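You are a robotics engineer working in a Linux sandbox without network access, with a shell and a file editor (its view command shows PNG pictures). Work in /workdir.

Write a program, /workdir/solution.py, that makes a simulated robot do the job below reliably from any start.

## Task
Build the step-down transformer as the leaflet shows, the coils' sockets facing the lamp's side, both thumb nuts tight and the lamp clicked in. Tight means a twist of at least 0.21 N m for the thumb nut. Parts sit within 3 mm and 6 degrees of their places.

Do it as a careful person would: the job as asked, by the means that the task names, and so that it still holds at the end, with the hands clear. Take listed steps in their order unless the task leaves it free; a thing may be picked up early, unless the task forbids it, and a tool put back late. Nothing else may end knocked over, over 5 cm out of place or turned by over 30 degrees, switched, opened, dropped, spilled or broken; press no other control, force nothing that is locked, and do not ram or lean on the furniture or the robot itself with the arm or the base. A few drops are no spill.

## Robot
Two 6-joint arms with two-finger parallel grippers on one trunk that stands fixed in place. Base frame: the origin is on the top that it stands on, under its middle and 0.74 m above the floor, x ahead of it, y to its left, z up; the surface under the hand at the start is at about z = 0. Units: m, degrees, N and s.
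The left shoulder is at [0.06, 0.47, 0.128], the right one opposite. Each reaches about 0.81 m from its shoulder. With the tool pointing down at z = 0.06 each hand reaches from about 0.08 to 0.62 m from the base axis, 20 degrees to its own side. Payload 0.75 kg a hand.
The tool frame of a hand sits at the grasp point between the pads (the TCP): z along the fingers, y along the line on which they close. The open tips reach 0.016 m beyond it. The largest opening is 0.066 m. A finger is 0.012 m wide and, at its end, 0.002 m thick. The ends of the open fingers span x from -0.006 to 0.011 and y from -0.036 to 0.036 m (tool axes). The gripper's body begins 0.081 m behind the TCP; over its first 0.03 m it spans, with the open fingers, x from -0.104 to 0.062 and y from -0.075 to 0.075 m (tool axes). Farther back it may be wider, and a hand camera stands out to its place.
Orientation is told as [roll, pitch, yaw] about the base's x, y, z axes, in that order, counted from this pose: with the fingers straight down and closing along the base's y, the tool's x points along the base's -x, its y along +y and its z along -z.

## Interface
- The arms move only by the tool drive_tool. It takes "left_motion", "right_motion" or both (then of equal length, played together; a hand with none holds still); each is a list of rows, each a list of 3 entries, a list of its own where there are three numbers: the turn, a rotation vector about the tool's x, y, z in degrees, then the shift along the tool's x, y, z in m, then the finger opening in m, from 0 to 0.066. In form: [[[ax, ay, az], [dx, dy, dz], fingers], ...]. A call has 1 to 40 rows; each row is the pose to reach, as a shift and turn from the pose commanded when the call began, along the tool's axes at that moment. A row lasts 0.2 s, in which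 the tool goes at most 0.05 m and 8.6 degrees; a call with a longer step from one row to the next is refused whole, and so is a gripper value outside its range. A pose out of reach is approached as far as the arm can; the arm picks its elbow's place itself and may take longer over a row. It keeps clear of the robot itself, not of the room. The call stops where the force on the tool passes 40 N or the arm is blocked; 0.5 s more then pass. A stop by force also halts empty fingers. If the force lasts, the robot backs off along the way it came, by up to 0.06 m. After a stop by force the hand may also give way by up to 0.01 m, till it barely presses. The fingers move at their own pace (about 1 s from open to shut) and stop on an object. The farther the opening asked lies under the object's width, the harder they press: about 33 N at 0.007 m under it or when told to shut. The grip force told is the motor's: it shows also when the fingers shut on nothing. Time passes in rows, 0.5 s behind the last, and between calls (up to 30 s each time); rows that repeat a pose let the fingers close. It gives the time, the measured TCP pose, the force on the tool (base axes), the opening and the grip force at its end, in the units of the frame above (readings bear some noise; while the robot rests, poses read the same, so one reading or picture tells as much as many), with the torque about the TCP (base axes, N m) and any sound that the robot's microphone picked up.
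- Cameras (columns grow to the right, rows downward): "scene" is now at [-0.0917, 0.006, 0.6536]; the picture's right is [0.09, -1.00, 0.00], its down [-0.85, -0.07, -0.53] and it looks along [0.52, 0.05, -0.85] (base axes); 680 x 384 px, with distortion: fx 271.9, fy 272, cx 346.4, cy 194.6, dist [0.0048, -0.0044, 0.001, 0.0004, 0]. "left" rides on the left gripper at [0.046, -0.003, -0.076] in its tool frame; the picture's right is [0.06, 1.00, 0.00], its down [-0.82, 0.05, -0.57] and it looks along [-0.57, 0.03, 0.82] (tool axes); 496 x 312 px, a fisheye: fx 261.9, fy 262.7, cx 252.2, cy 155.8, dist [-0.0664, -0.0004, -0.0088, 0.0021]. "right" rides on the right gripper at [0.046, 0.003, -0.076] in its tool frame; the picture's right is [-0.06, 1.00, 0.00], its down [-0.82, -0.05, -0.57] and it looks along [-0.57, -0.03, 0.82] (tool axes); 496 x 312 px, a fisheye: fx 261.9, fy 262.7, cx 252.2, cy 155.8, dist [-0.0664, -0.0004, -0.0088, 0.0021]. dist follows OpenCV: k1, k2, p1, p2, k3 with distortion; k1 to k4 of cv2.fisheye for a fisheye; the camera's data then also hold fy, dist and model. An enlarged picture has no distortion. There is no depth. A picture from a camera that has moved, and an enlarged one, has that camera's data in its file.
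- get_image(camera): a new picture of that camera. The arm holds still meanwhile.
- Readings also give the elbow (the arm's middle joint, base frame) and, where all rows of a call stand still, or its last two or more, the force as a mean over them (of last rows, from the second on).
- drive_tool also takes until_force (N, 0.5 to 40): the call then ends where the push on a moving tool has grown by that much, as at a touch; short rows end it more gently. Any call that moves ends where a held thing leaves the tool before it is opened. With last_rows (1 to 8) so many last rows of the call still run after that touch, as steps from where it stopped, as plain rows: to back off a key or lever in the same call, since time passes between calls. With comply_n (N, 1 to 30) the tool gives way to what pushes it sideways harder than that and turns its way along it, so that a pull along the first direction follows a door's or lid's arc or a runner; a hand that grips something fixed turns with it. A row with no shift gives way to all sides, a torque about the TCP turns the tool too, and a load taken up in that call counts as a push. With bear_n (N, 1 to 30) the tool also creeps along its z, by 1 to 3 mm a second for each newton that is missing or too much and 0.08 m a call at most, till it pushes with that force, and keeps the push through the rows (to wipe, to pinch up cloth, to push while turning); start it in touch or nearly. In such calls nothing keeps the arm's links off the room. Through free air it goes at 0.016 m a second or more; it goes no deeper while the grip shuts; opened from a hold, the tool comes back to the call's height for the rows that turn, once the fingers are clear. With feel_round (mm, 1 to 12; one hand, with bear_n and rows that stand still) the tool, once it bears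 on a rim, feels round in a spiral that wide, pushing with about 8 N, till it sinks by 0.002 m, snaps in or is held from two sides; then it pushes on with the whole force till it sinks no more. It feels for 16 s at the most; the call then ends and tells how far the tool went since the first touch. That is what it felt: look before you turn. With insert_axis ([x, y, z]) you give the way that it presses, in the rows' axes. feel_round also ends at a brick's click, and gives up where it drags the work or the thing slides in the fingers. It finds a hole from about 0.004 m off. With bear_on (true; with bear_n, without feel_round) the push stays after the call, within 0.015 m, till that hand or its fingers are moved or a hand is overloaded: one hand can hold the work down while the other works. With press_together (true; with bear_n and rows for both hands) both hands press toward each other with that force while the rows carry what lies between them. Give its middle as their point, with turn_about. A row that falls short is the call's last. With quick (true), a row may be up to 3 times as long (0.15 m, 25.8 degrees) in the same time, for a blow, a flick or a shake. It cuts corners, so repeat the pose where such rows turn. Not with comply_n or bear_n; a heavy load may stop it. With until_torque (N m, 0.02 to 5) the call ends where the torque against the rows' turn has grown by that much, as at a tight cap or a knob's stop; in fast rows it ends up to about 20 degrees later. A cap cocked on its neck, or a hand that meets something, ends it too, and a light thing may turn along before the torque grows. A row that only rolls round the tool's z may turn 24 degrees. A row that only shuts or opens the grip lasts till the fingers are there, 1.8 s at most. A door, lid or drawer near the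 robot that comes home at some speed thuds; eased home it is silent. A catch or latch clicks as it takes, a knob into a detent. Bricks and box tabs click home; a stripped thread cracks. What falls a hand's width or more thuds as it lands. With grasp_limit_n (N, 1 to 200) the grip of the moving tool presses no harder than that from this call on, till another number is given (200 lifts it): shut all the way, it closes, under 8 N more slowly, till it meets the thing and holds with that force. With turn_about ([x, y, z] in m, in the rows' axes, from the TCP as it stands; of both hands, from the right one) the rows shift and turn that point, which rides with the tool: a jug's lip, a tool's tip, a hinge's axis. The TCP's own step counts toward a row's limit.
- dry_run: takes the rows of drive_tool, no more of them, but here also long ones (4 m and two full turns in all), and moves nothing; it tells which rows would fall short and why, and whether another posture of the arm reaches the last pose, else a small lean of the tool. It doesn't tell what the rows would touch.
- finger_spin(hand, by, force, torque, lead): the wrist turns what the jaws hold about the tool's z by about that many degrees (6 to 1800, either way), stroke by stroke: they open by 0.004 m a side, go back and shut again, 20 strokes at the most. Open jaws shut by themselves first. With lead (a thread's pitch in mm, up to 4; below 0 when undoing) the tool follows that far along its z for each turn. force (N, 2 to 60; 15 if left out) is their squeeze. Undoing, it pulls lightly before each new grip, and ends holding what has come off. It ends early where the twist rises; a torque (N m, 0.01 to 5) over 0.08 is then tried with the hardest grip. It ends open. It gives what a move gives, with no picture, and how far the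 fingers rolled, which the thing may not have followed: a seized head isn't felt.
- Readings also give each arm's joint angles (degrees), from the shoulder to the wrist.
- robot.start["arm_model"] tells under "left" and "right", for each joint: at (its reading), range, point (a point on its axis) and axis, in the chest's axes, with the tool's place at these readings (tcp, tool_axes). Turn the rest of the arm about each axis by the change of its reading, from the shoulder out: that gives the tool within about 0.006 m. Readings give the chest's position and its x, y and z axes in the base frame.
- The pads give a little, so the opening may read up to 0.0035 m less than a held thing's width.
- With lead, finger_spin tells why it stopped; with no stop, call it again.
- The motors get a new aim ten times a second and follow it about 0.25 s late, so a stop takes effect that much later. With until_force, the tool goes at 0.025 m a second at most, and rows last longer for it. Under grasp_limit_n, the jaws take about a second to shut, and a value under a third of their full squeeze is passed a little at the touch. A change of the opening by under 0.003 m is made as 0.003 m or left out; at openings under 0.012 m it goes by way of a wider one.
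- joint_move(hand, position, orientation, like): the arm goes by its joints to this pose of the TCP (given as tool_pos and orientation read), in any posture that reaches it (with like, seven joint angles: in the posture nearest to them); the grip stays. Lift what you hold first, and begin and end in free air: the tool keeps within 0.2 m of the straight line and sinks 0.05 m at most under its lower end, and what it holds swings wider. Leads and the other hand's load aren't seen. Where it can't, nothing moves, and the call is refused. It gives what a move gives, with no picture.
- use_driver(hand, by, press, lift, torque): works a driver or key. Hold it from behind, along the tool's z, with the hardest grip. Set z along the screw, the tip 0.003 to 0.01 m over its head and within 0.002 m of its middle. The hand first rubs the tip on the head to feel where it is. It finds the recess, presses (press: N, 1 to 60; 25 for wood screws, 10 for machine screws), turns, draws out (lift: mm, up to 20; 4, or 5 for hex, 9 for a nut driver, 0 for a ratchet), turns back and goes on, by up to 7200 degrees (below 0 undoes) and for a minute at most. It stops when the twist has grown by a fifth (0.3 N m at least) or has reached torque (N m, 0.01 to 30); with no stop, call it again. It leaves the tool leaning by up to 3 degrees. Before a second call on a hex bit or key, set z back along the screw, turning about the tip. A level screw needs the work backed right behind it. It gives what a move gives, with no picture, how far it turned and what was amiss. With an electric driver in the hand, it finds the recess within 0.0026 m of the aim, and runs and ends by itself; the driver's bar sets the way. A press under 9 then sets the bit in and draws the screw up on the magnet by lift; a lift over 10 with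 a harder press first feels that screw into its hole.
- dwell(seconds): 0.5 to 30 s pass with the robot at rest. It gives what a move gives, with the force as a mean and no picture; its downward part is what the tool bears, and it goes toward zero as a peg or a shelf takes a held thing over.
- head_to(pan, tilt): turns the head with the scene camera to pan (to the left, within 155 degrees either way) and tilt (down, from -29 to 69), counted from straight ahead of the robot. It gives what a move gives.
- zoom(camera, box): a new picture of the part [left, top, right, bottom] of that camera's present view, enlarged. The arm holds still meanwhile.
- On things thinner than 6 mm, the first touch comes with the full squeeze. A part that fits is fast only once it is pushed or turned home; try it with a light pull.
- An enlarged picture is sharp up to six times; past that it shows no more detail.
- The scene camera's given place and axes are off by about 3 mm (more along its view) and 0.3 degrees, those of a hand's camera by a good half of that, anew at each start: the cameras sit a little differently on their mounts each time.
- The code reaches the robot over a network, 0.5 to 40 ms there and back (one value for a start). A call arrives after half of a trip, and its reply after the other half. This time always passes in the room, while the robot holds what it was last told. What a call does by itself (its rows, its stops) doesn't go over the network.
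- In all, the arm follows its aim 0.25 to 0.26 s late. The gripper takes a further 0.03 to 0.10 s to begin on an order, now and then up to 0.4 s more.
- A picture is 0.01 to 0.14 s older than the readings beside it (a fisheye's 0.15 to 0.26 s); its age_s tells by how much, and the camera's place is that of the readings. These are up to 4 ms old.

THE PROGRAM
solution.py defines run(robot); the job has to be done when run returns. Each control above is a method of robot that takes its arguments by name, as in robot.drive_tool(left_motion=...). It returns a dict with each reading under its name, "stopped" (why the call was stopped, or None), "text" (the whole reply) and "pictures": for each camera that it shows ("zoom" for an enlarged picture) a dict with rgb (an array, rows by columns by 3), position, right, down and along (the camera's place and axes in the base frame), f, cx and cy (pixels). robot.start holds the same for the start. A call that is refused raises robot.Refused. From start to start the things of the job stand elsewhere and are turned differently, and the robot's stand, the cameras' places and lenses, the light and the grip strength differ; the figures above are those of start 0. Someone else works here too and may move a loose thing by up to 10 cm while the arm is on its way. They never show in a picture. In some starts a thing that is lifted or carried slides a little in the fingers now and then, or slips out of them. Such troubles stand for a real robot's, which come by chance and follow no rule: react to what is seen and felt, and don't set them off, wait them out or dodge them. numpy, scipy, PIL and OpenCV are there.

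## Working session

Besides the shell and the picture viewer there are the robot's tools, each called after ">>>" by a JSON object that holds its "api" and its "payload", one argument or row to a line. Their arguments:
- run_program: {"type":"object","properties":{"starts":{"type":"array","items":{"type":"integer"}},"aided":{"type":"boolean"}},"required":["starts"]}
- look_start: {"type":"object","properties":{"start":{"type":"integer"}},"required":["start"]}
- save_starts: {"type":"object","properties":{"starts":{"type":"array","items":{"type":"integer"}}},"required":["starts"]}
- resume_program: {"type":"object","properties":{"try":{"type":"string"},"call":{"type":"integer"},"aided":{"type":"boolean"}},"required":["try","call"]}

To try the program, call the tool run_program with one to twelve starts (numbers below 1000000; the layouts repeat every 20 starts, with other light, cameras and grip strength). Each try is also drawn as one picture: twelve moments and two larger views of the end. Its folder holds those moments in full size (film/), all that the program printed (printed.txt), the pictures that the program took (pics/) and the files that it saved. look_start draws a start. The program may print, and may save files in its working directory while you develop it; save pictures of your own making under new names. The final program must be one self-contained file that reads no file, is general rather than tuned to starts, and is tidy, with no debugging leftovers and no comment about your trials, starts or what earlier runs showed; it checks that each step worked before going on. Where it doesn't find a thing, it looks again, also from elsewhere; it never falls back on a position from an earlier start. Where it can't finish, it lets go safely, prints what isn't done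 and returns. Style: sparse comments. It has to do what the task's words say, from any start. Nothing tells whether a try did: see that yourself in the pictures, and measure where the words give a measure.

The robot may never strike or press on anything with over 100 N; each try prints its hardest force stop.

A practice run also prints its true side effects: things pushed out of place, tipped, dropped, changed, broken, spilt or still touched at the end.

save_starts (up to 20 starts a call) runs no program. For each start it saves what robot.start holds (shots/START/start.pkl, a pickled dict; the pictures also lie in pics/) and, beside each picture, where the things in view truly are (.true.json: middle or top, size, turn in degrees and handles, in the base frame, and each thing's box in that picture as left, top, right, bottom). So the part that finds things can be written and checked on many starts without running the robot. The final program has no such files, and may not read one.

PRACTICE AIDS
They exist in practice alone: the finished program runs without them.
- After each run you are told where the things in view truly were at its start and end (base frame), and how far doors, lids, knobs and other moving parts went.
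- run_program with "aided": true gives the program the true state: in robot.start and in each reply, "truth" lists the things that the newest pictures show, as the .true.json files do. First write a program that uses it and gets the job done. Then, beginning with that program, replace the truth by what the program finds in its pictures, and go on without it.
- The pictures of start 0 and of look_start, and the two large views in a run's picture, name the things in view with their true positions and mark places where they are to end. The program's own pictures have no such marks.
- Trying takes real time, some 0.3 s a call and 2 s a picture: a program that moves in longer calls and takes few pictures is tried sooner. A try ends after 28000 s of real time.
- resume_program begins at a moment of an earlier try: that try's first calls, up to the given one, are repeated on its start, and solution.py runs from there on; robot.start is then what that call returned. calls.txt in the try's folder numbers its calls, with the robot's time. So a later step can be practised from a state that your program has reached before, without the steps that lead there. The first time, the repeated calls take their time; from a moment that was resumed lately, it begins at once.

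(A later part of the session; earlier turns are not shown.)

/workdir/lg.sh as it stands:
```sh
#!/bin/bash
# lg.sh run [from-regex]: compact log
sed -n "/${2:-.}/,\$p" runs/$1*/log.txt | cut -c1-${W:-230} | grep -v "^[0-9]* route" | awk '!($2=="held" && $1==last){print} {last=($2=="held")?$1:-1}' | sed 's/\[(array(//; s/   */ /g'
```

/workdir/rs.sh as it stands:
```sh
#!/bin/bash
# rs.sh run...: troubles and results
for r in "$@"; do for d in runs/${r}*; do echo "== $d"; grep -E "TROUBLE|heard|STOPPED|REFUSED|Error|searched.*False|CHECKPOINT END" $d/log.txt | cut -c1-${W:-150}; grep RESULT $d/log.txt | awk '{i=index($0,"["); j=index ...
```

```bash
cd /workdir && ./rs.sh 026 | cut -c1-230
```

```text
== runs/026_start10
164 STOPPED drive_tool stopped in row 5 (left hand): the held thing left the tool; the commanded pose is now the measured one
164 TROUBLE the left arm was stopped: stopped in row 5 (left hand): the held thing left the tool; the commanded pose is now the measured one
209 STOPPED drive_tool stopped in row 6 (left hand): the held thing left the tool; the commanded pose is now the measured one
209 TROUBLE the left arm was stopped: stopped in row 6 (left hand): the held thing left the tool; the commanded pose is now the measured one
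455 TEXT drive_tool heard: snap
463 CHECKPOINT END t=717 real=679
core:0.87(-0.5 -0.2 -0.5) red:0.78(0 0 -0.3) blue:0.79(0 -0.1 0) yoke:0.88(-0.2 1.2 0.2) clamp:0.86(0.7 0.9 0.2) left:0.60(-0.1 -0.6 0.3) right:0.73(0.3 -0.8 0.8) lamp:0.81(0 -0.2 0.6) 
== runs/026_start11
73 STOPPED drive_tool stopped in row 6 (left hand): the held thing left the tool; the commanded pose is now the measured one
73 TROUBLE the left arm was stopped: stopped in row 6 (left hand): the held thing left the tool; the commanded pose is now the measured one
82 TROUBLE no hand can bring the core to its place
89 TROUBLE no hand can bring the core to its place
96 TROUBLE no hand can bring the core to its place
103 TROUBLE no hand can bring the core to its place
110 TROUBLE no hand can bring the core to its place
117 TROUBLE no hand can bring the core to its place
117 CHECKPOINT END t=119 real=192

== runs/026_start12
187 STOPPED drive_tool stopped in row 4 (right hand): the held thing left the tool; the commanded pose is now the measured one
187 TROUBLE the right arm was stopped: stopped in row 4 (right hand): the held thing left the tool; the commanded pose is now the measured one
203 STOPPED drive_tool stopped in row 4 (right hand): the held thing left the tool; the commanded pose is now the measured one
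203 TROUBLE the right arm was stopped: stopped in row 4 (right hand): the held thing left the tool; the commanded pose is now the measured one
480 TEXT drive_tool heard: snap
487 CHECKPOINT END t=734 real=730
core:0.92(0.5 -0.2 -0.4) red:0.91(1.1 -0.4 -0.3) blue:0.80(-0.5 0 -0.3) yoke:0.83(-0.5 0.4 -0.8) clamp:0.92(-1.1 0.1 0.1) left:0.72(0.3 0.6 -0.8) right:0.76(0.5 0 -0.1) lamp:0.80(0 -0.1 0.9) 
== runs/026_start13
401 TEXT drive_tool heard: snap
406 CHECKPOINT END t=617 real=608
core:0.88(-0.2 0.4 -0.6) red:0.81(-0.8 0.5 -0.2) blue:0.75(-0.5 1.1 -0.2) yoke:0.90(0.1 0.4 0.7) clamp:0.86(1.3 0.3 0.4) left:0.75(0 -0.6 -0.5) right:0.72(0.3 -1.2 -0.2) lamp:0.80(-0.1 -0.5 1.4) lamp:0.78(-0.1 -0.2 0.3) 
== runs/026_start14
420 TEXT drive_tool heard: snap
427 CHECKPOINT END t=653 real=647
core:0.91(-0.5 -0.3 -0.3) red:0.86(0.3 -0.1 -0.5) blue:0.73(-0.4 0.9 -0.1) yoke:0.88(-1.9 0.5 0.1) clamp:0.87(1.2 0.4 -0.2) left:0.73(-0.2 0.1 -0.7) right:0.69(0.2 -0.8 -0.3) lamp:0.82(-0.1 -0.1 -0.1) 
== runs/026_start15
214 STOPPED drive_tool stopped in row 5 (left hand): the held thing left the tool; the commanded pose is now the measured one
214 TROUBLE the left arm was stopped: stopped in row 5 (left hand): the held thing left the tool; the commanded pose is now the measured one
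468 TEXT drive_tool heard: snap
475 CHECKPOINT END t=712 real=712
core:0.88(-0.1 -0.3 -0.6) red:0.81(1.1 0.5 -0.2) blue:0.78(-0.7 0.9 -0.3) yoke:0.86(0.1 -0.1 -0.9) clamp:0.89(0.1 0.4 0.1) left:0.70(0.1 -0.8 -0.3) right:0.73(0.1 -1 -0.1) lamp:0.80(-0.3 0 -0.3) 
== runs/026_start16
456 TEXT drive_tool heard: snap
463 CHECKPOINT END t=711 real=712
core:0.82(0.4 0.4 -0.5) red:0.72(0.6 0.5 -0.3) blue:0.78(-0.9 1 -0.3) yoke:0.77(-0.5 1.3 -0.3) clamp:0.87(1.4 -0.1 0.9) left:0.65(0.2 -0.5 -0.8) right:0.66(0.5 -0.1 0) lamp:0.81(0 0 0.1) 
== runs/026_start3
461 TEXT drive_tool heard: snap
468 CHECKPOINT END t=697 real=680
core:0.90(0.6 0.3 -0.5) red:0.77(1 0.9 -0.3) blue:0.83(-0.1 0.8 -0.3) yoke:0.82(-0.8 -0.2 0.6) clamp:0.89(-0.2 -0.9 -0.2) left:0.73(-0.1 0.9 -0.5) right:0.67(0.1 0.5 -0.6) lamp:0.78(0.1 -0.1 0.5) 
== runs/026_start6
430 TEXT drive_tool heard: snap
438 CHECKPOINT END t=723 real=713
core:0.87(0.5 0.3 -0.6) red:0.80(1.1 0 -0.2) blue:0.74(-0.4 0.8 -0.4) yoke:0.79(0.6 -0.3 0.1) clamp:0.87(0.4 0.3 0.2) left:0.68(-0.1 0 -0.5) right:0.72(0.1 -0.5 0.2) lamp:0.80(0 -0.2 0.1) 
== runs/026_start7
430 TEXT drive_tool heard: snap
437 CHECKPOINT END t=693 real=660
core:0.88(0.5 0.3 -0.5) red:0.82(0.5 0.3 0) blue:0.77(-0.2 0.8 -0.3) yoke:0.78(-0.1 -0.8 -0.2) clamp:0.91(-0.1 0.2 0.6) left:0.76(0 -1 0.4) right:0.74(0.4 -1.3 0.3) lamp:0.84(-0.1 -0.1 0.6) 
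== runs/026_start8
215 searched lamp 0.74 False (([452 57 14] -105.00 90))
239 searched lamp 0.74 False (([452 57 14] -105.00 90))
323 searched lamp 0.74 False (([452 57 14] -105.00 90))
404 searched lamp 0.74 False (([452 57 14] -105.00 90))
454 TEXT drive_tool heard: snap
461 CHECKPOINT END t=722 real=721
core:0.87(0.5 0.5 -0.5) red:0.75(0.4 0.9 -0.2) blue:0.78(-0.2 0.7 -0.2) yoke:0.78(0.2 1.1 -1) clamp:0.85(-0.3 -1.4 0.5) left:0.69(-0.4 0.9 -0.8) right:0.64(0.3 -0.1 -0.5) lamp:0.74(0 -0.2 0.8) 
== runs/026_start9
444 TEXT drive_tool heard: snap
451 CHECKPOINT END t=710 real=691
core:0.89(0 0.5 -0.6) red:0.80(0.7 0.2 -0.3) blue:0.80(-0.8 0.9 -0.3) yoke:0.82(0.2 1.1 0) clamp:0.87(-1 -0.3 0.3) left:0.71(-0.3 0.2 -0.7) right:0.67(-0.2 -0.1 -0.5) lamp:0.84(-0.1 -0.1 0.5) 
```

```bash
cd /workdir && W=260 ./lg.sh 026_start11 "PLAN core" | head -50
```

```text
64 PLAN core True 1.44 left g37 at[-35. 1. 65.9] y[1. 0. 0.] z[ 0. -0.3 -1. ] | c0.1 gap42 p[214.7 61.4 -0. ] q[-74 13 107 0 45 -7] | c1.3 gap28 p[361.4 50.7 16. ] q[-47 37 65 -13 89 133]
67 part core 0.80 [0.7 -0.1 -0.6 -0.2 -0.2 0.1] (([214 60 38] -160.00 0))
68 settle [1.1 -0.8 -4.5 0 -0.1 0.1]
69 settle [0.6 -0.1 0 0.1 0 0.2]
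70 closed 19.80 33.10 [-0.2 0.3 -0.4 0 -0.2 -0.3]
72 held core [62.9 282.9 0 0 0 0 0 0] grip [0.2 0 -0.2 0.3 0.2 -0.2] arm [0 0 0 0 0 0] foot [0 0 0] (([213 65 49] -160.00 2))
72 CHECKPOINT picked core t=108 real=124
72 suits [5 64 5 76 5 88 5 102.2]
73 STOPPED drive_tool stopped in row 6 (left hand): the held thing left the tool; the commanded pose is now the measured one
73 TROUBLE the left arm was stopped: stopped in row 6 (left hand): the held thing left the tool; the commanded pose is now the measured one
73 CHECKPOINT trouble t=113 real=133
76 check foot (0.87 995.45) [0 0 0] ()
78 confirm blue coil 0.68 [0 0 0 0 0 0] (([164 -77 25] 146.00 0))
79 confirm lamp 0.81 [0 -0.1 0 0 0 0.1] (([381 -101 14] -16.00 90))
80 confirm left thumb nut 0.83 [0 0.1 0 0 0 0] (([444 -82 9] -160.00 0) ([163 -166 9] 96.00 0))
81 confirm right thumb nut 0.77 [0 0 0 0 0 0] (([444 -82 9] -160.00 0) ([163 -166 9] 96.00 0))
82 seed core [128 112.9 30] 0.85
82 searched core 0.85 [134.1 122.8 10 0 1 0] (([132 122 10] -140.00 90))
82 TROUBLE no hand can bring the core to its place
82 CHECKPOINT trouble t=119 real=147
83 check foot (0.86 995.45) [0 0 0] ()
85 confirm blue coil 0.68 [0 0 0 0 0 0] (([164 -77 25] 146.00 0))
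86 confirm lamp 0.82 [0 0 0 0 0 0] (([381 -101 14] -16.00 90))
87 confirm core 0.82 [0 0.1 0 0 0 0] (([132 122 10] -140.00 90))
88 confirm left thumb nut 0.84 [0 0 0 0 0 0] (([444 -82 9] -160.00 0) ([163 -166 9] 96.00 0))
89 confirm right thumb nut 0.77 [0 0 0 0 0 0] (([444 -82 9] -160.00 0) ([163 -166 9] 96.00 0))
89 TROUBLE no hand can bring the core to its place
89 CHECKPOINT trouble t=119 real=156
90 check foot (0.87 995.45) [0 0 0] ()
92 confirm blue coil 0.68 [0 0 0 0 0 0] (([164 -77 25] 146.00 0))
93 confirm lamp 0.81 [0 0 0 0 0 0.1] (([381 -101 14] -16.00 90))
94 confirm core 0.83 [0 0 0 0 0 0] (([132 122 10] -140.00 90))
95 confirm left thumb nut 0.84 [0 0 0 0 0 0] (([444 -82 9] -160.00 0) ([163 -166 9] 96.00 0))
96 confirm right thumb nut 0.78 [0 0 0 0 0 0] (([444 -82 9] -160.00 0) ([163 -166 9] 96.00 0))
96 TROUBLE no hand can bring the core to its place
96 CHECKPOINT trouble t=119 real=164
97 check foot (0.86 995.45) [0 0 0] ()
99 confirm blue coil 0.68 [0 0 0 0 0 0] (([164 -77 25] 146.00 0))
100 confirm lamp 0.82 [0 0 0 0 0 -0.1] (([381 -101 14] -16.00 90))
101 confirm core 0.82 [0 0 0 0 0 0] (([132 122 10] -140.00 90))
102 confirm left thumb nut 0.82 [0 0 0 0 0 0] (([444 -82 9] -160.00 0) ([163 -166 9] 96.00 0))
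103 confirm right thumb nut 0.77 [0 0 0 0 0 0] (([444 -82 9] -160.00 0) ([163 -166 9] 96.00 0))
103 TROUBLE no hand can bring the core to its place
103 CHECKPOINT trouble t=119 real=174
104 check foot (0.86 995.45) [0 0 0] ()
106 confirm blue coil 0.68 [0 0 0 0 0 0] (([164 -77 25] 146.00 0))
107 confirm lamp 0.82 [0 0 0 0 0 0.1] (([381 -101 14] -16.00 90))
108 confirm core 0.82 [0 0 0 0 0 0] (([132 122 10] -140.00 90))
109 confirm left thumb nut 0.83 [0 0.1 0 0 0 0] (([444 -82 9] -160.00 0) ([163 -166 9] 96.00 0))
110 confirm right thumb nut 0.78 [0 0 0 0 0 0] (([444 -82 9] -160.00 0) ([163 -166 9] 96.00 0))
```

```bash
cd /workdir && for s in 10 12 15; do echo "=== $s"; grep -E -B4 -A14 "STOPPED" runs/026_start$s/log.txt | grep -E "held|closed|STOPPED|searched|seed|PLAN|route" | sed 's/\[(array(//; s/   */ /g' | cut -c1-215; done
```

```text
=== 10
163 closed 19.60 32.90 [-0.3 -0.7 -0.5 0 0 0]
164 STOPPED drive_tool stopped in row 5 (left hand): the held thing left the tool; the commanded pose is now the measured one
164 TROUBLE the left arm was stopped: stopped in row 5 (left hand): the held thing left the tool; the commanded pose is now the measured one
164 route 0 0.00 14.07 25.00
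171 seed yoke [360.2 122.4 9.9] 0.84
171 searched yoke 0.84 [356.2 119.7 9.9 0 0 1] (([359 120 10] 61.00 0))
171 PLAN yoke True 1.50 left g2 at[ 4.5 0. 18.9] y[ 0. -1. 0.] z[-0.5 0. -0.9] | c0.6 gap42 p[356.2 119.7 -0. ] q[-35 28 97 -38 59 102] | c0.9 gap42 p[257.6 48.8 92. ] q[-56 9 106 -26 44 48]
171 route 0 0.00 25.00 13.01
178 closed 19.60 33.00 [1.7 -0.3 -0.1 0.1 -0.2 0]
180 held yoke [81 95.7 0 0 0 0 0 0] grip [-0.4 0.4 0.2 0.2 0.1 0] arm [0 0 0 0 0 0] foot [0 0 0] (([358 121 28] 61.00 1))
208 held clamp bar [89.2 162.4 0 0 0 0 0 0] grip [0.2 0.3 -0.8 0 0.2 -0.1] arm [0 0 0 0 0 0] foot [0 0 0] (([44 249 28] 77.00 0))
208 route 1 0.00 -2.79 22.00
209 STOPPED drive_tool stopped in row 6 (left hand): the held thing left the tool; the commanded pose is now the measured one
209 TROUBLE the left arm was stopped: stopped in row 6 (left hand): the held thing left the tool; the commanded pose is now the measured one
209 route 0 0.00 25.00 25.00
215 seed clamp bar [38 240.2 5] 0.71
215 searched clamp bar 0.71 [39.9 242 5 0 0 1] (([42 243 5] 85.00 0))
215 PLAN clamp bar True 0.00 left g16 at[ 0. 0. 17.5] y[0. 1. 0.] z[ 0. 0. -1.] | c0.0 gap46 p[ 39.9 242. -0. ] q[-92 -8 144 -1 46 1] | c0.0 gap46 p[257.6 48.8 112. ] q[-63 23 76 -1 83 25]
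215 route 0 0.00 25.00 21.50
221 closed 23.20 33.30 [-1.3 0.5 -0.2 0.1 0.1 0]
223 held clamp bar [91.1 161.6 0 0 0 0 0 0] grip [0.4 0.3 -0.5 -0.1 -0.1 0.1] arm [0 0 0 0 0 0] foot [0 0 0] (([42 243 25] 86.00 0))
=== 12
186 held clamp bar [92.2 144.5 0 0 0 0 0 0] grip [0.6 -0.2 -0.3 0 -0.4 -0.1] arm [0 0 0 0 0 0] foot [0 0 0] (([149 146 18] 80.00 1))
186 route 1 0.00 13.18 22.00
187 STOPPED drive_tool stopped in row 4 (right hand): the held thing left the tool; the commanded pose is now the measured one
187 TROUBLE the right arm was stopped: stopped in row 4 (right hand): the held thing left the tool; the commanded pose is now the measured one
187 route 0 0.00 25.00 25.00
193 seed clamp bar [138.3 149.4 5] 0.86
193 searched clamp bar 0.86 [139.7 152.6 5 0 0 1] (([141 150 5] 75.00 0))
193 PLAN clamp bar True 0.28 right g1 at[ 3.7 0. 18.8] y[ 0. -1. 0.] z[-0.3 0. -1. ] | c0.1 gap46 p[139.7 152.6 -0. ] q[84 52 47 -3 63 10] | c0.1 gap46 p[358.9 -47.6 112. ] q[ 52 23 78 10 66 -42]
193 route 0 0.00 25.00 20.48
200 closed 23.30 33.00 [1.4 -0.2 0.4 0.3 0.2 -0.1]
202 held clamp bar [91.1 143.5 0 0 0 0 0 0] grip [0.5 -0.2 -0.7 0.1 -0.2 0] arm [0 0 0 0 0 0] foot [0 0 0] (([142 148 21] 75.00 0))
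202 route 1 0.00 15.99 22.00
203 STOPPED drive_tool stopped in row 4 (right hand): the held thing left the tool; the commanded pose is now the measured one
203 TROUBLE the right arm was stopped: stopped in row 4 (right hand): the held thing left the tool; the commanded pose is now the measured one
203 route 0 0.00 25.00 25.00
209 seed clamp bar [141.9 150.6 5] 0.86
209 searched clamp bar 0.86 [143.1 153.3 5 0 0 1] (([144 151 5] 76.00 0))
209 PLAN clamp bar True 0.28 right g1 at[ 3.7 0. 18.8] y[ 0. -1. 0.] z[-0.3 0. -1. ] | c0.1 gap46 p[143.1 153.3 -0. ] q[84 53 47 -3 63 8] | c0.1 gap46 p[358.9 -47.6 112. ] q[ 52 23 78 10 66 -42]
209 route 0 0.00 25.00 20.48
216 closed 23.30 33.40 [0.7 2.2 0.8 0.5 0 -0.1]
218 held clamp bar [92.2 141.2 0 0 0 0 0 0] grip [0.1 -0.2 -0.5 0 0.1 -0.1] arm [0 0 0 0 0 0] foot [0 0 0] (([144 149 21] 75.00 1))
=== 15
213 closed 23.40 32.90 [0.6 -0.8 -0.2 -0.2 0 0.2]
214 STOPPED drive_tool stopped in row 5 (left hand): the held thing left the tool; the commanded pose is now the measured one
214 TROUBLE the left arm was stopped: stopped in row 5 (left hand): the held thing left the tool; the commanded pose is now the measured one
214 route 0 0.00 24.11 25.00
221 seed clamp bar [208.4 266.2 5] 0.91
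221 searched clamp bar 0.91 [212.1 269.9 5 0 0 1] (([210 270 5] -137.00 0))
221 PLAN clamp bar True 1.12 left g2 at[ 8. 0. 18.9] y[ 0. -1. 0.] z[-0.5 0. -0.9] | c0.6 gap46 p[212.1 269.9 -0. ] q[ -74 6 134 31 61 -138] | c0.6 gap46 p[311.1 -0.6 112. ] q[-55 20 87 -22 51 46]
221 route 0 0.00 25.00 17.48
```

```bash
cd /workdir && for s in 3 6 7 8 9 10 12 13 14 15 16; do echo -n "== $s"; grep -E "CHECKPOINT picked (lamp|left|right)|CHECKPOINT (lamp|right|END)| press |pulled| top |heard" runs/026_start$s/log.txt | awk '/CHECKPOINT picked/{on=1; printf "\n  %s: ",$4; next} /CHECKPOINT/{on=0;next} !on{next} /pulled/{printf "pull%s ", $3; next} /heard/{printf "SNAP ";next} / top /{printf "top%s ",$3; next} {gsub(/[\[\]()]/,""); printf "%s(%s,%s,%s) ", ($4>0?"F"$4:""),$8,$9,$10}'; echo; done | cut -c1-420
```

```text
== 3
  left: (1.1,0.6,7) pull0.08 
  right: (0.4,0.8,8.7) pull-0.02 
  lamp: (0.2,0.7,8.7) F6(-0.3,-0.4,3.6) F4(0.4,0,2.1) F8(0.4,0.1,2) SNAP F12(0.1,-0.1,1.2) 
== 6
  left: (-0.1,0.3,7.1) pull0.10 
  right: (-0.3,0.9,7.2) pull0.00 
  lamp: (-0.2,0.5,9.5) F6(-0.5,-0.6,6) F4(-0.1,0.4,1.2) SNAP F8(-0.4,0,0.1) 
== 7
  left: (-0.3,0.2,6.6) pull0.31 
  right: (-0.3,-0.3,10.1) pull0.12 
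  lamp: (0.1,0.5,11.2) F6(-0.4,0.3,10.7) F6(-0.4,0.3,10.7) F6(-0.8,1.1,6.6) F4(-0.5,0.7,2.3) F8(-0.1,0.2,2.1) F12(-0.1,0.1,2) F16(-0.5,0.1,1.9) SNAP F20(-0.7,0.2,0.8) 
== 8
  left: (-0.1,-1.2,9.5) pull3.50 (0.6,0.1,6.6) pull0.29 
  right: (0,-0.2,7.1) pull-0.03 
  lamp: (-0.8,-0.5,7.1) F6(-1,0.5,2) F4(-0.5,-0.1,1.8) F8(-0.5,-0.3,1.6) SNAP F12(-0.9,0,0.7) 
== 9
  left: (0.8,-1.4,9.1) pull3.49 (0.4,-0.4,8.2) pull0.23 
  right: (-0.2,-0.3,7.6) pull0.14 
  lamp: (0,-1.1,10.9) F6(-1.3,0.3,2.5) F4(-1.1,0.4,1.4) F8(-0.6,0.8,1.3) SNAP F12(-1.1,0.8,0.6) 
== 10
  left: (-0.9,0.8,6.6) pull0.00 
  right: (-0.2,0.5,8.3) pull-0.00 
  lamp: (0.2,-0.2,8.1) F6(-0.2,-0.5,5.3) F4(0,0.3,2.2) F8(0.2,0.3,2.1) F12(0.2,0.3,2) F16(0.2,0.3,1.9) SNAP F20(0.2,0.1,0.9) 
== 12
  left: (0.2,0.4,6.6) pull0.00 
  right: (-0.7,0,7.4) pull0.31 
  lamp: (1.7,-0.6,10.9) F6(2.4,-0.6,10.2) F6(2.4,-0.5,10.2) F6(2.4,-1.1,8.2) F6(2.5,-1.1,7.1) (0.4,1.6,12.8) F6(0.2,1.7,12.7) F6(0.2,1.7,12.6) F6(0.4,1.5,12.7) F6(0.4,1.8,12.8) (1.3,0.2,12.7) F6(1.2,0.3,12.7) F6(1.1,0.4,12.6) F6(1,0.1,12.6) F6(1.3,0.2,12.8) (2.7,-0.1,12.2) F6(2.5,0.2,12.1) F6(2.5,-0.8,8.6) F6(2.4,-0.9,5.5) F4(2.6,-0.6,3.7) F8(2.6,-0.6,3.7) F12(2.6,-0.5,3.5) F16(2.5,-0.5,3.4) F20(2.5,-0.4,3.3) SNAP F2
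== 13
  left: (-0.4,-0.1,6.8) pull0.01 
  right: (-0.5,0.7,10) pull0.09 
  lamp: (0.9,-0.5,9.7) F6(0,0,3.6) F4(0.3,-0.8,1.2) F8(0.4,-0.8,1.1) F12(0.4,-0.6,1) F16(0.4,-0.7,0.9) F20(0.5,-0.4,0.1) F24(0.5,-0.4,0) F28(0.6,-0.4,0) top6 top10 top14 SNAP top18 
== 14
  left: (-0.1,0.5,6.3) pull0.08 
  right: (-0.7,0,7.6) pull0.32 
  lamp: (-0.4,0.3,9) F6(-0.5,-0.2,5.6) F4(-0.2,0.3,1.4) F8(-0.2,0.5,1.4) F12(-0.2,0.6,1.2) F16(-0.3,0.6,1.1) SNAP F20(-0.6,0.4,0.3) 
== 15
  left: (0.3,-0.3,8.5) pull0.00 
  right: (-0.7,0.1,7.5) pull0.20 
  lamp: (0.3,-0.2,10.3) F6(-1.3,0.3,5.4) F4(-0.9,0.4,1.6) F8(-0.5,0.6,1.4) SNAP F12(-0.8,0.8,0.5) 
== 16
  left: (1,-0.1,9.7) pull2.60 (-0.8,-0.3,7.5) pull0.20 
  right: (0.1,-0.2,7.3) pull-0.05 
  lamp: (-0.2,0.9,10.9) F6(-0.8,-0.1,4.8) F4(-0.3,0.2,2.1) F8(-0.4,0.3,2.1) SNAP F12(-0.7,0.2,1.1) 
```

```bash
cd /workdir && ls && wc -l src/*
```

```text
bench.py
build.py
cmpb.py
dev.py
devu.py
e0.py
e1.py
e10.py
e11.py
e12.py
e2.py
e3.py
e4.py
e5.py
e6.py
e7.py
e8.py
e9.py
explib.py
fake.py
lg.sh
m1.py
m10.py
m11.py
m12.py
m13.py
m14.py
m15.py
m16.py
m17.py
m2.py
m3.py
m4.py
m5.py
m6.py
m7.py
m8.py
m9.py
mont.py
pics
pshapes.py
py
recview.py
replay.py
rp.sh
rs.sh
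runs
shots
showrec.py
solution.py
src
start0
sub.py
t_plan.py
t_survey.py
tmp
z_dev.py
  233 src/a_geom.py
  188 src/b_shapes.py
  227 src/c_fit.py
   41 src/d_kin.py
  207 src/e_arm.py
   76 src/f_things.py
  349 src/g_eyes.py
  211 src/h_plan.py
  410 src/i_work.py
   83 src/j_main.py
 2025 total
```

```bash
cd /workdir && cat src/f_things.py src/h_plan.py
```

```text
# ---------------------------------------------------------------- the things of the job

TIP = 0.016
UP, ON_FACE, ON_END, OVER = np.eye(4), turn(X, 90 * DEG), turn(Y, 90 * DEG), turn(X, 180 * DEG)


class Thing:
    """A shape, the ways in which it can rest on the table, and what is known of its pose.

    The usual rest comes first; each has the yaw after which its outline repeats."""

    def __init__(self, shape, paint, rests):
        self.shape, self.name, self.paint = shape, shape.name, paint
        self.rests = [(self.resting(R), span * DEG) for R, span in rests]
        self.T, self.last, self.score, self.built, self.fallen = None, None, 0.0, False, False

    def resting(self, R, at=(0, 0)):
        """The pose with this turn in which the thing's middle lies over 'at' on the table."""
        centre = R[:3, :3] @ self.shape.centre
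        return pose(R[:3, :3], (at[0] - centre[0], at[1] - centre[1], -(self.shape.corners @ R[2, :3]).min()))

    def middle(self, T=None):
        return apply(self.T if T is None else T, self.shape.centre)


class Grasp:
    """The tool's pose on a part, the width between the pads, and the way back that frees the fingers."""

    def __init__(self, shape, point, closing, approach, depth, width, cost):
        R = np.column_stack([np.cross(closing, approach), closing, approach])
        self.T, self.point, self.width, self.cost = pose(R, point + (depth - TIP) * approach), point, width, cost
        if approach[2] < -0.55:
            lowest = apply(self.T, FINGERS[1].corners)[:, 2].min()
            self.T = self.T @ shift(z=min(0.0, (lowest - 0.0015) / -approach[2]))
        P = apply(inv(self.T), shape.skin)
        self.back = max(0.03, TIP + 0.012 - P[np.abs(P[:, 0]) < 0.014, 2].min())
        hand = [(FINGERS[i], self.T @ shift(y=i * (width / 2 + 0.003))) for i in SIGNS] + [(PIECES[6], self.T)]
        self.fits = room(hand, [(shape, UP)], 0.002) > 0.001


class Part(Thing):
    """A thing to be built in. 'turns' leave it the same, and it slides 'depth' mm down into its place.

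    A hold is (point, closing axis, how far the tips pass the point, width, cost), in mm."""

    def __init__(self, shape, paint, rests, turns, depth, weight, holds):
        super().__init__(shape, paint, rests)
        self.turns, self.depth, self.weight, self.holds = np.array(turns), depth * MM, weight, holds
        self.done = False

    @cached_property
    def grasps(self):
        found = [Grasp(self.shape, np.array(point) * MM, i * axis, rot(axis * a * DEG) @ -Z, depth * MM, width * MM, cost)
                 for point, axis, depth, width, cost in self.holds for i in SIGNS for a in range(0, 360, 15)]
        return [g for g in found if g.fits]


def the_things():
    half, round_about = [UP, turn(Z, np.pi)], [turn(Z, a * DEG) for a in range(0, 360, 15)]
    coil_rests = [(UP, 90), (ON_END, 180)]
    coil_holds = [((0, 0, z), axis, 8, 50, cost + more) for z, cost in ((36, 0), (20, 0.4)) for axis, more in ((Y, 0), (X, 0.6))]
    core_holds = [((i * 35, 0, 62), X, 12, 20, 0) for i in SIGNS] + [((0, 0, 17), Y, 4, 20, 1.5)]
    things = [Thing(foot_shape(), 'teal', [(UP, 360)]), Thing(leaflet_shape(), 'pale', [(UP, 360)]),
              Thing(coil_shape('green'), 'green', coil_rests)]
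    things += [Part(coil_shape(colour), colour, coil_rests, [UP], 56, 2, coil_holds) for colour in ('red', 'blue')]
    things += [Part(lamp_shape(), 'yellow', [(ON_END, 360), (UP, 0)], round_about, 11, 0.3, [((0, 0, 22), Y, 5, 27, 0)]),
               Part(clamp_shape(), 'alloy', [(UP, 180), (ON_FACE, 180)], half, 20, 1.3,
                    [((x, 0, 5), Y, 4, 24, 0) for x in (0, -30, 30)]),
               Part(core_shape(), 'steel', [(UP, 180), (ON_FACE, 360), (ON_END, 360), (OVER, 180)], half, 12, 6, core_holds),
               Part(bar_shape('yoke', 44.8, 9.8, 19.8, 'steel'), 'steel', [(UP, 180)], half, 0, 2.8,
                    [((x, 0, 11), Y, 7, 20, 0) for x in (0, -15, 15)])]
    things += [Part(nut_shape(f'{n} thumb nut'), 'black', [(UP, 0), (OVER, 0), (ON_END, 360)], round_about, 10, 0.2,
                    [((0, 0, 11.5), Y, 6.5, 29.3, 0)]) for n in ('left', 'right')]
    return {thing.name: thing for thing in things}


# ---------------------------------------------------------------- planning

HAND_CORNERS = PIECES[6].corners[PIECES[6].corners[:, 2] > -0.14]
RISE, CRUISE = 0.022, 0.095
GUARDS = guard_shapes()


def around(world, arm, but=()):
    """All that the arm must keep off."""
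    return world.placed(but) + GUARDS + [piece for other in world.arms if other is not arm for piece in other.body()]


def clearance(arm, q, gap, still, load=None, enough=0.03):
    """The room round the arm and its load (part, pose in the tool): to the things and itself, and to the table."""
    frames = arm.frames(q)
    moving = arm.fingers(frames[-1], gap) + [(PIECES[i], frames[i]) for i in (6, 4, 3, 2)]
    if load:
        moving.append((load[0].shape, frames[-1] @ load[1]))
    P, least = apply(frames[-1], HAND_CORNERS), enough
    for a, b in ((frames[1][:3, 3], frames[2][:3, 3]), (frames[2][:3, 3], frames[4][:3, 3])):
        t = np.clip((P - a) @ (b - a) / norm(b - a) ** 2, 0, 1)
        own = np.linalg.norm(P - a - t[:, None] * (b - a), axis=1).min() - 0.04
        least = min(least, own * 5)
    height = min((shape.corners @ T[2, :3]).min() + T[2, 3] - 2 * shape.pad for shape, T in moving)
    return room(moving, still, least), height


def lifted(arm, q, height, aside=(0, 0)):
    """The joints with the tool that much higher, and drawn in as far as that takes."""
    T = shift(*aside) @ arm.tool(q)
    inward = unit((arm.shoulder - T[:3, 3]) * (1, 1, 0))
    raised = arm.solve(np.array([shift(*(height * Z + d * inward)) @ T for d in np.arange(0, 0.2, 0.01)]))
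    raised = raised[raised[:, 2] > 24 * DEG]
    return raised[0] if len(raised) else q


def drawn_in(q, share):
    """The joints that share of the way to the parked posture, with the same swing and roll."""
    return q + share * (PARKED - q) * (0, 1, 1, 1, 1, 0)


def route(world, arm, goal, gap, wanted=0.025):
    """Joint waypoints to the goal that keep clear of everything, as low as may be."""
    start, still = arm.joints(), around(world, arm)
    load = (arm.part, arm.grip) if arm.part else None
    ends = [(arm.tool(q), min(clearance(arm, q, gap, still, load, wanted))) for q in (start, goal)]
    known, floor = {}, min(0.007, ends[0][1], ends[1][1]) - 0.004

    def shortfall(a, b, bearable):
        key = a.tobytes(), b.tobytes()
        if key not in known:
            n, worst = int(np.abs((b - a) * (1, 1, 0.8, 0.5, 0.5, 0.25)).max() / (1.2 * DEG)) + 1, 0.0
            for i in sorted(range(1, n + 1), key=lambda i: -(i & -i)):
                q = a + (b - a) * i / n
                tool = arm.tool(q)
                need = min([wanted] + [c - 0.002 + 0.2 * norm(gap_to(T, tool) * (1, 1, 1, 0.1, 0.1, 0.1)) for T, c in ends])
                worst = max(worst, (need - min(clearance(arm, q, gap, still, load, wanted))) / max(need - floor, 0.004))
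                if worst > bearable:
                    break
            known[key] = worst
        return known[key]

    def ways():
        heights = sorted(itertools.product((0, 0.03, 0.06, 0.1, 0.15, 0.2), repeat=2), key=sum)
        far = norm((ends[0][0] - ends[1][0])[:2, 3]) > 0.04
        least = [far * max(0.0, CRUISE - clearance(arm, q, gap, [], load)[1]) for q in (start, goal)]
        ups = [(lifted(arm, start, least[0] + a), lifted(arm, goal, least[1] + b)) for a, b in heights]
        yield from ([a, b] for a, b in ups)
        for share, (a, b) in itertools.product((0.3, 0.6, 1.0), ups[:1] + ups[4:5] + ups[12:13]):
            yield [a, drawn_in(a, share), drawn_in(b, share), b]
        rng = np.random.default_rng(len(known))
        ups = [[lifted(arm, q, low + rng.uniform(0, 0.08), rng.normal(0, 0.02, 2)) for _ in range(16)] for q, low in zip((start, goal), least)]
        ups = [sorted(options, key=lambda a: shortfall(q, a, 1.0))[:4] for q, options in zip((start, goal), ups)]
        for _ in range(150):
            a, b = (options[rng.integers(4)] for options in ups)
            shares = np.sort(rng.uniform(0, 1, (rng.integers(3), 6)), axis=0)
            yield [a] + [drawn_in(lifted(arm, a + (b - a) * t, rng.uniform(0, 0.15)), rng.uniform(0, 0.8)) for t in shares] + [b]

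    best, least = None, 1.0
    for k, via in enumerate(ways()):
        path, worst = [start] + via + [goal], 0.0
        for a, b in zip(path, path[1:]):
            worst = max(worst, shortfall(a, b, least)) if worst < least else worst
        if worst < least:
            best, least = path[1:], worst
        if least < 0.05 or (least < 0.3 and k > 80):
            break
    note('route', k, least, ends[0][1] / MM, ends[1][1] / MM)  #D
    if best is None:
        raise Trouble(f'no free way for the {arm.side} arm')
    return best


class Site:
    """What it costs one arm to hold a part at one pose, for each of its turns and grasps. Room is checked on demand."""

    def __init__(self, arm, part, T, rise, still, allowed=None):
        self.arm, self.part, self.still, self.rise = arm, part, still, rise
        self.poses = T @ part.turns
        at = self.poses[:, None] @ np.array([g.T for g in part.grasps])
        back = at @ np.array([shift(z=-g.back) for g in part.grasps])
        self.q = arm.solve(np.array([at, back, shift(z=rise) @ at]))
        tilt = np.arccos(np.clip(-at[..., 2, 2], -1, 1))
        self.cost = strain(self.q).max(0) + np.where(tilt < 80 * DEG, (tilt / (40 * DEG)) ** 2, np.inf)
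        levers = np.array([np.cross(part.shape.centre - g.point, g.T[:3, 1]) for g in part.grasps])
        self.cost += (at[..., 2, 1] / 0.2) ** 2 + part.weight * np.abs(self.poses[:, 2, :3] @ levers.T) / 0.04
        self.cost += 0 if allowed is None else np.where(allowed, 0, np.inf)
        for T in arm.mishaps:
            alike = np.abs((at[..., :3, 1:3] * T[:3, 1:3]).sum(-2)).min(-1) > np.cos(20 * DEG)
            self.cost += 1.5 * alike * (np.linalg.norm(at[..., :3, 3] - T[:3, 3], axis=-1) < 0.09)
        self.gap = np.zeros(self.cost.shape)

    def sure(self, g):
        """Whether the cheapest turn for this grasp had been checked; it is checked now if not."""
        s = self.cost[:, g].argmin()
        if self.gap[s, g]:
            return True
        grasp, (at, back, up), penalties = self.part.grasps[g], self.q[:, s, g], {}

        def least(gap, qs, load=None):
            worst = 0.012
            for q in qs:
                free, height = clearance(self.arm, q, gap, self.still, load, 0.012)
                worst = min(worst, free, 1.0 if height > 0.0005 else -1.0)
                if worst < 0.001:
                    break
            return worst

        for spare, cost in ((0.022, 0), (0.014, 0.15), (0.008, 0.6)):
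            gap = min(OPEN, grasp.width + spare)
            free = least(gap, [at, (at + back) / 2, back])
            penalties[gap] = cost + ((0.012 - free) / 0.008) ** 2 if free > 0.001 else np.inf
            if penalties[gap] < 0.2 or free < -0.008:
                break
        self.gap[s, g] = min(penalties, key=penalties.get)
        self.cost[s, g] += min(penalties.values())
        if np.isfinite(self.cost[s, g]) and least(grasp.width, [(at + up) / 2, up]) < 0.002:
            self.cost[s, g] = np.inf
        return False

    def choice(self, g):
        s = self.cost[:, g].argmin()
        return self.poses[s], self.gap[s, g]


class Move:
    """One arm takes a part from one site to another."""

    def __init__(self, start, end):
        self.start, self.end, self.arm, self.part = start, end, start.arm, start.part
        self.own = np.array([g.cost for g in self.part.grasps])

    def costs(self):
        return self.start.cost.min(0) + self.end.cost.min(0) + self.own

    def sure(self):
        self.g = int(self.costs().argmin())
        return self.start.sure(self.g) and self.end.sure(self.g)


def cheapest(plans):
    """Of plans (extra cost, moves), the cheapest whose moves all have room, with its cost; else None."""
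    def total(i):
        return plans[i][0] + sum(move.costs().min() for move in plans[i][1])

    heap = sorted((total(i), i) for i in range(len(plans)))
    while heap and np.isfinite(heap[0][0]):
        cost, i = heapq.heappop(heap)
        if total(i) == cost and all(move.sure() for move in plans[i][1]):
            return cost, plans[i][1]
        heapq.heappush(heap, (total(i), i))
    return None


def free_spots(world, part):
    """Places on the table with room round the part, each with a cost for being tight or out of the way."""
    still, foot = world.placed([part]) + GUARDS, world.foot.T[:2, 3]
    P = np.array([(x, y, 0.012) for x in np.arange(0.08, 0.45, 0.03) for y in np.arange(-0.33, 0.34, 0.03)])
    free = np.min([shape.distance(apply(inv(T), P)) for shape, T in still], axis=0) - min(part.shape.radius, 0.07)
    cost = 20 * np.clip(0.045 - free, 0, 1) + np.linalg.norm(P[:, :2] - foot, axis=1) + 3 * np.clip(P[:, 0] - foot[0], 0, 1)
    order = [i for i in np.argsort(cost) if free[i] > 0.012 and world.on_table(P[i], 0.08)]
    return [(P[i, :2], cost[i]) for i in order[:70]]


def plan(world, part, goal, allowed=None):
    """The next move toward the goal, and whether it ends there. Where no hand can do it at once, it ends on the table."""
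    still = {arm: around(world, arm, [part]) for arm in world.arms}
    rise = RISE + max(0.0, goal[2, 3] + part.depth - part.T[2, 3]) * (norm((goal - part.T)[:2, 3]) < 0.02)
    starts = {arm: Site(arm, part, part.T, rise, still[arm]) for arm in still}
    ends = {arm: Site(arm, part, goal, part.depth + RISE, still[arm], allowed) for arm in still}
    direct = cheapest([(0, [Move(starts[arm], ends[arm])]) for arm in still])
    if direct and direct[0] < 4:
        return direct[1][0], True, direct[0]
    plans, round_part = [], len(part.turns) > 2
    rests = [UP] + [R for R, _ in part.rests[:1] if R[2, 2] < 0.9]
    for (at, cost), rest in itertools.product(free_spots(world, part), rests):
        for yaw in range(0, 1 if round_part and rest is UP else 360 // min(len(part.turns), 2 - round_part), 30):
            T = part.resting(turn(Z, yaw * DEG) @ rest, at)
            if part.shape.radius < 0.07 or room([(part.shape, T)], world.placed([part])) > 0.015:
                stops = {arm: Site(arm, part, T, RISE, still[arm]) for arm in still}
                plans += [(2.5 + cost + 3 * (rest is UP and len(rests) > 1), [Move(starts[a], stops[a]), Move(stops[b], ends[b])])
                          for a in still for b in still]
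    best = cheapest(plans)
    if direct and (not best or direct[0] < best[0]):
        return direct[1][0], True, direct[0]
    if not best:
        raise Trouble(f'no hand can bring the {part.name} to its place')
    note('second', describe(best[1][1]))  #D
    return best[1][0], False, best[0]
```

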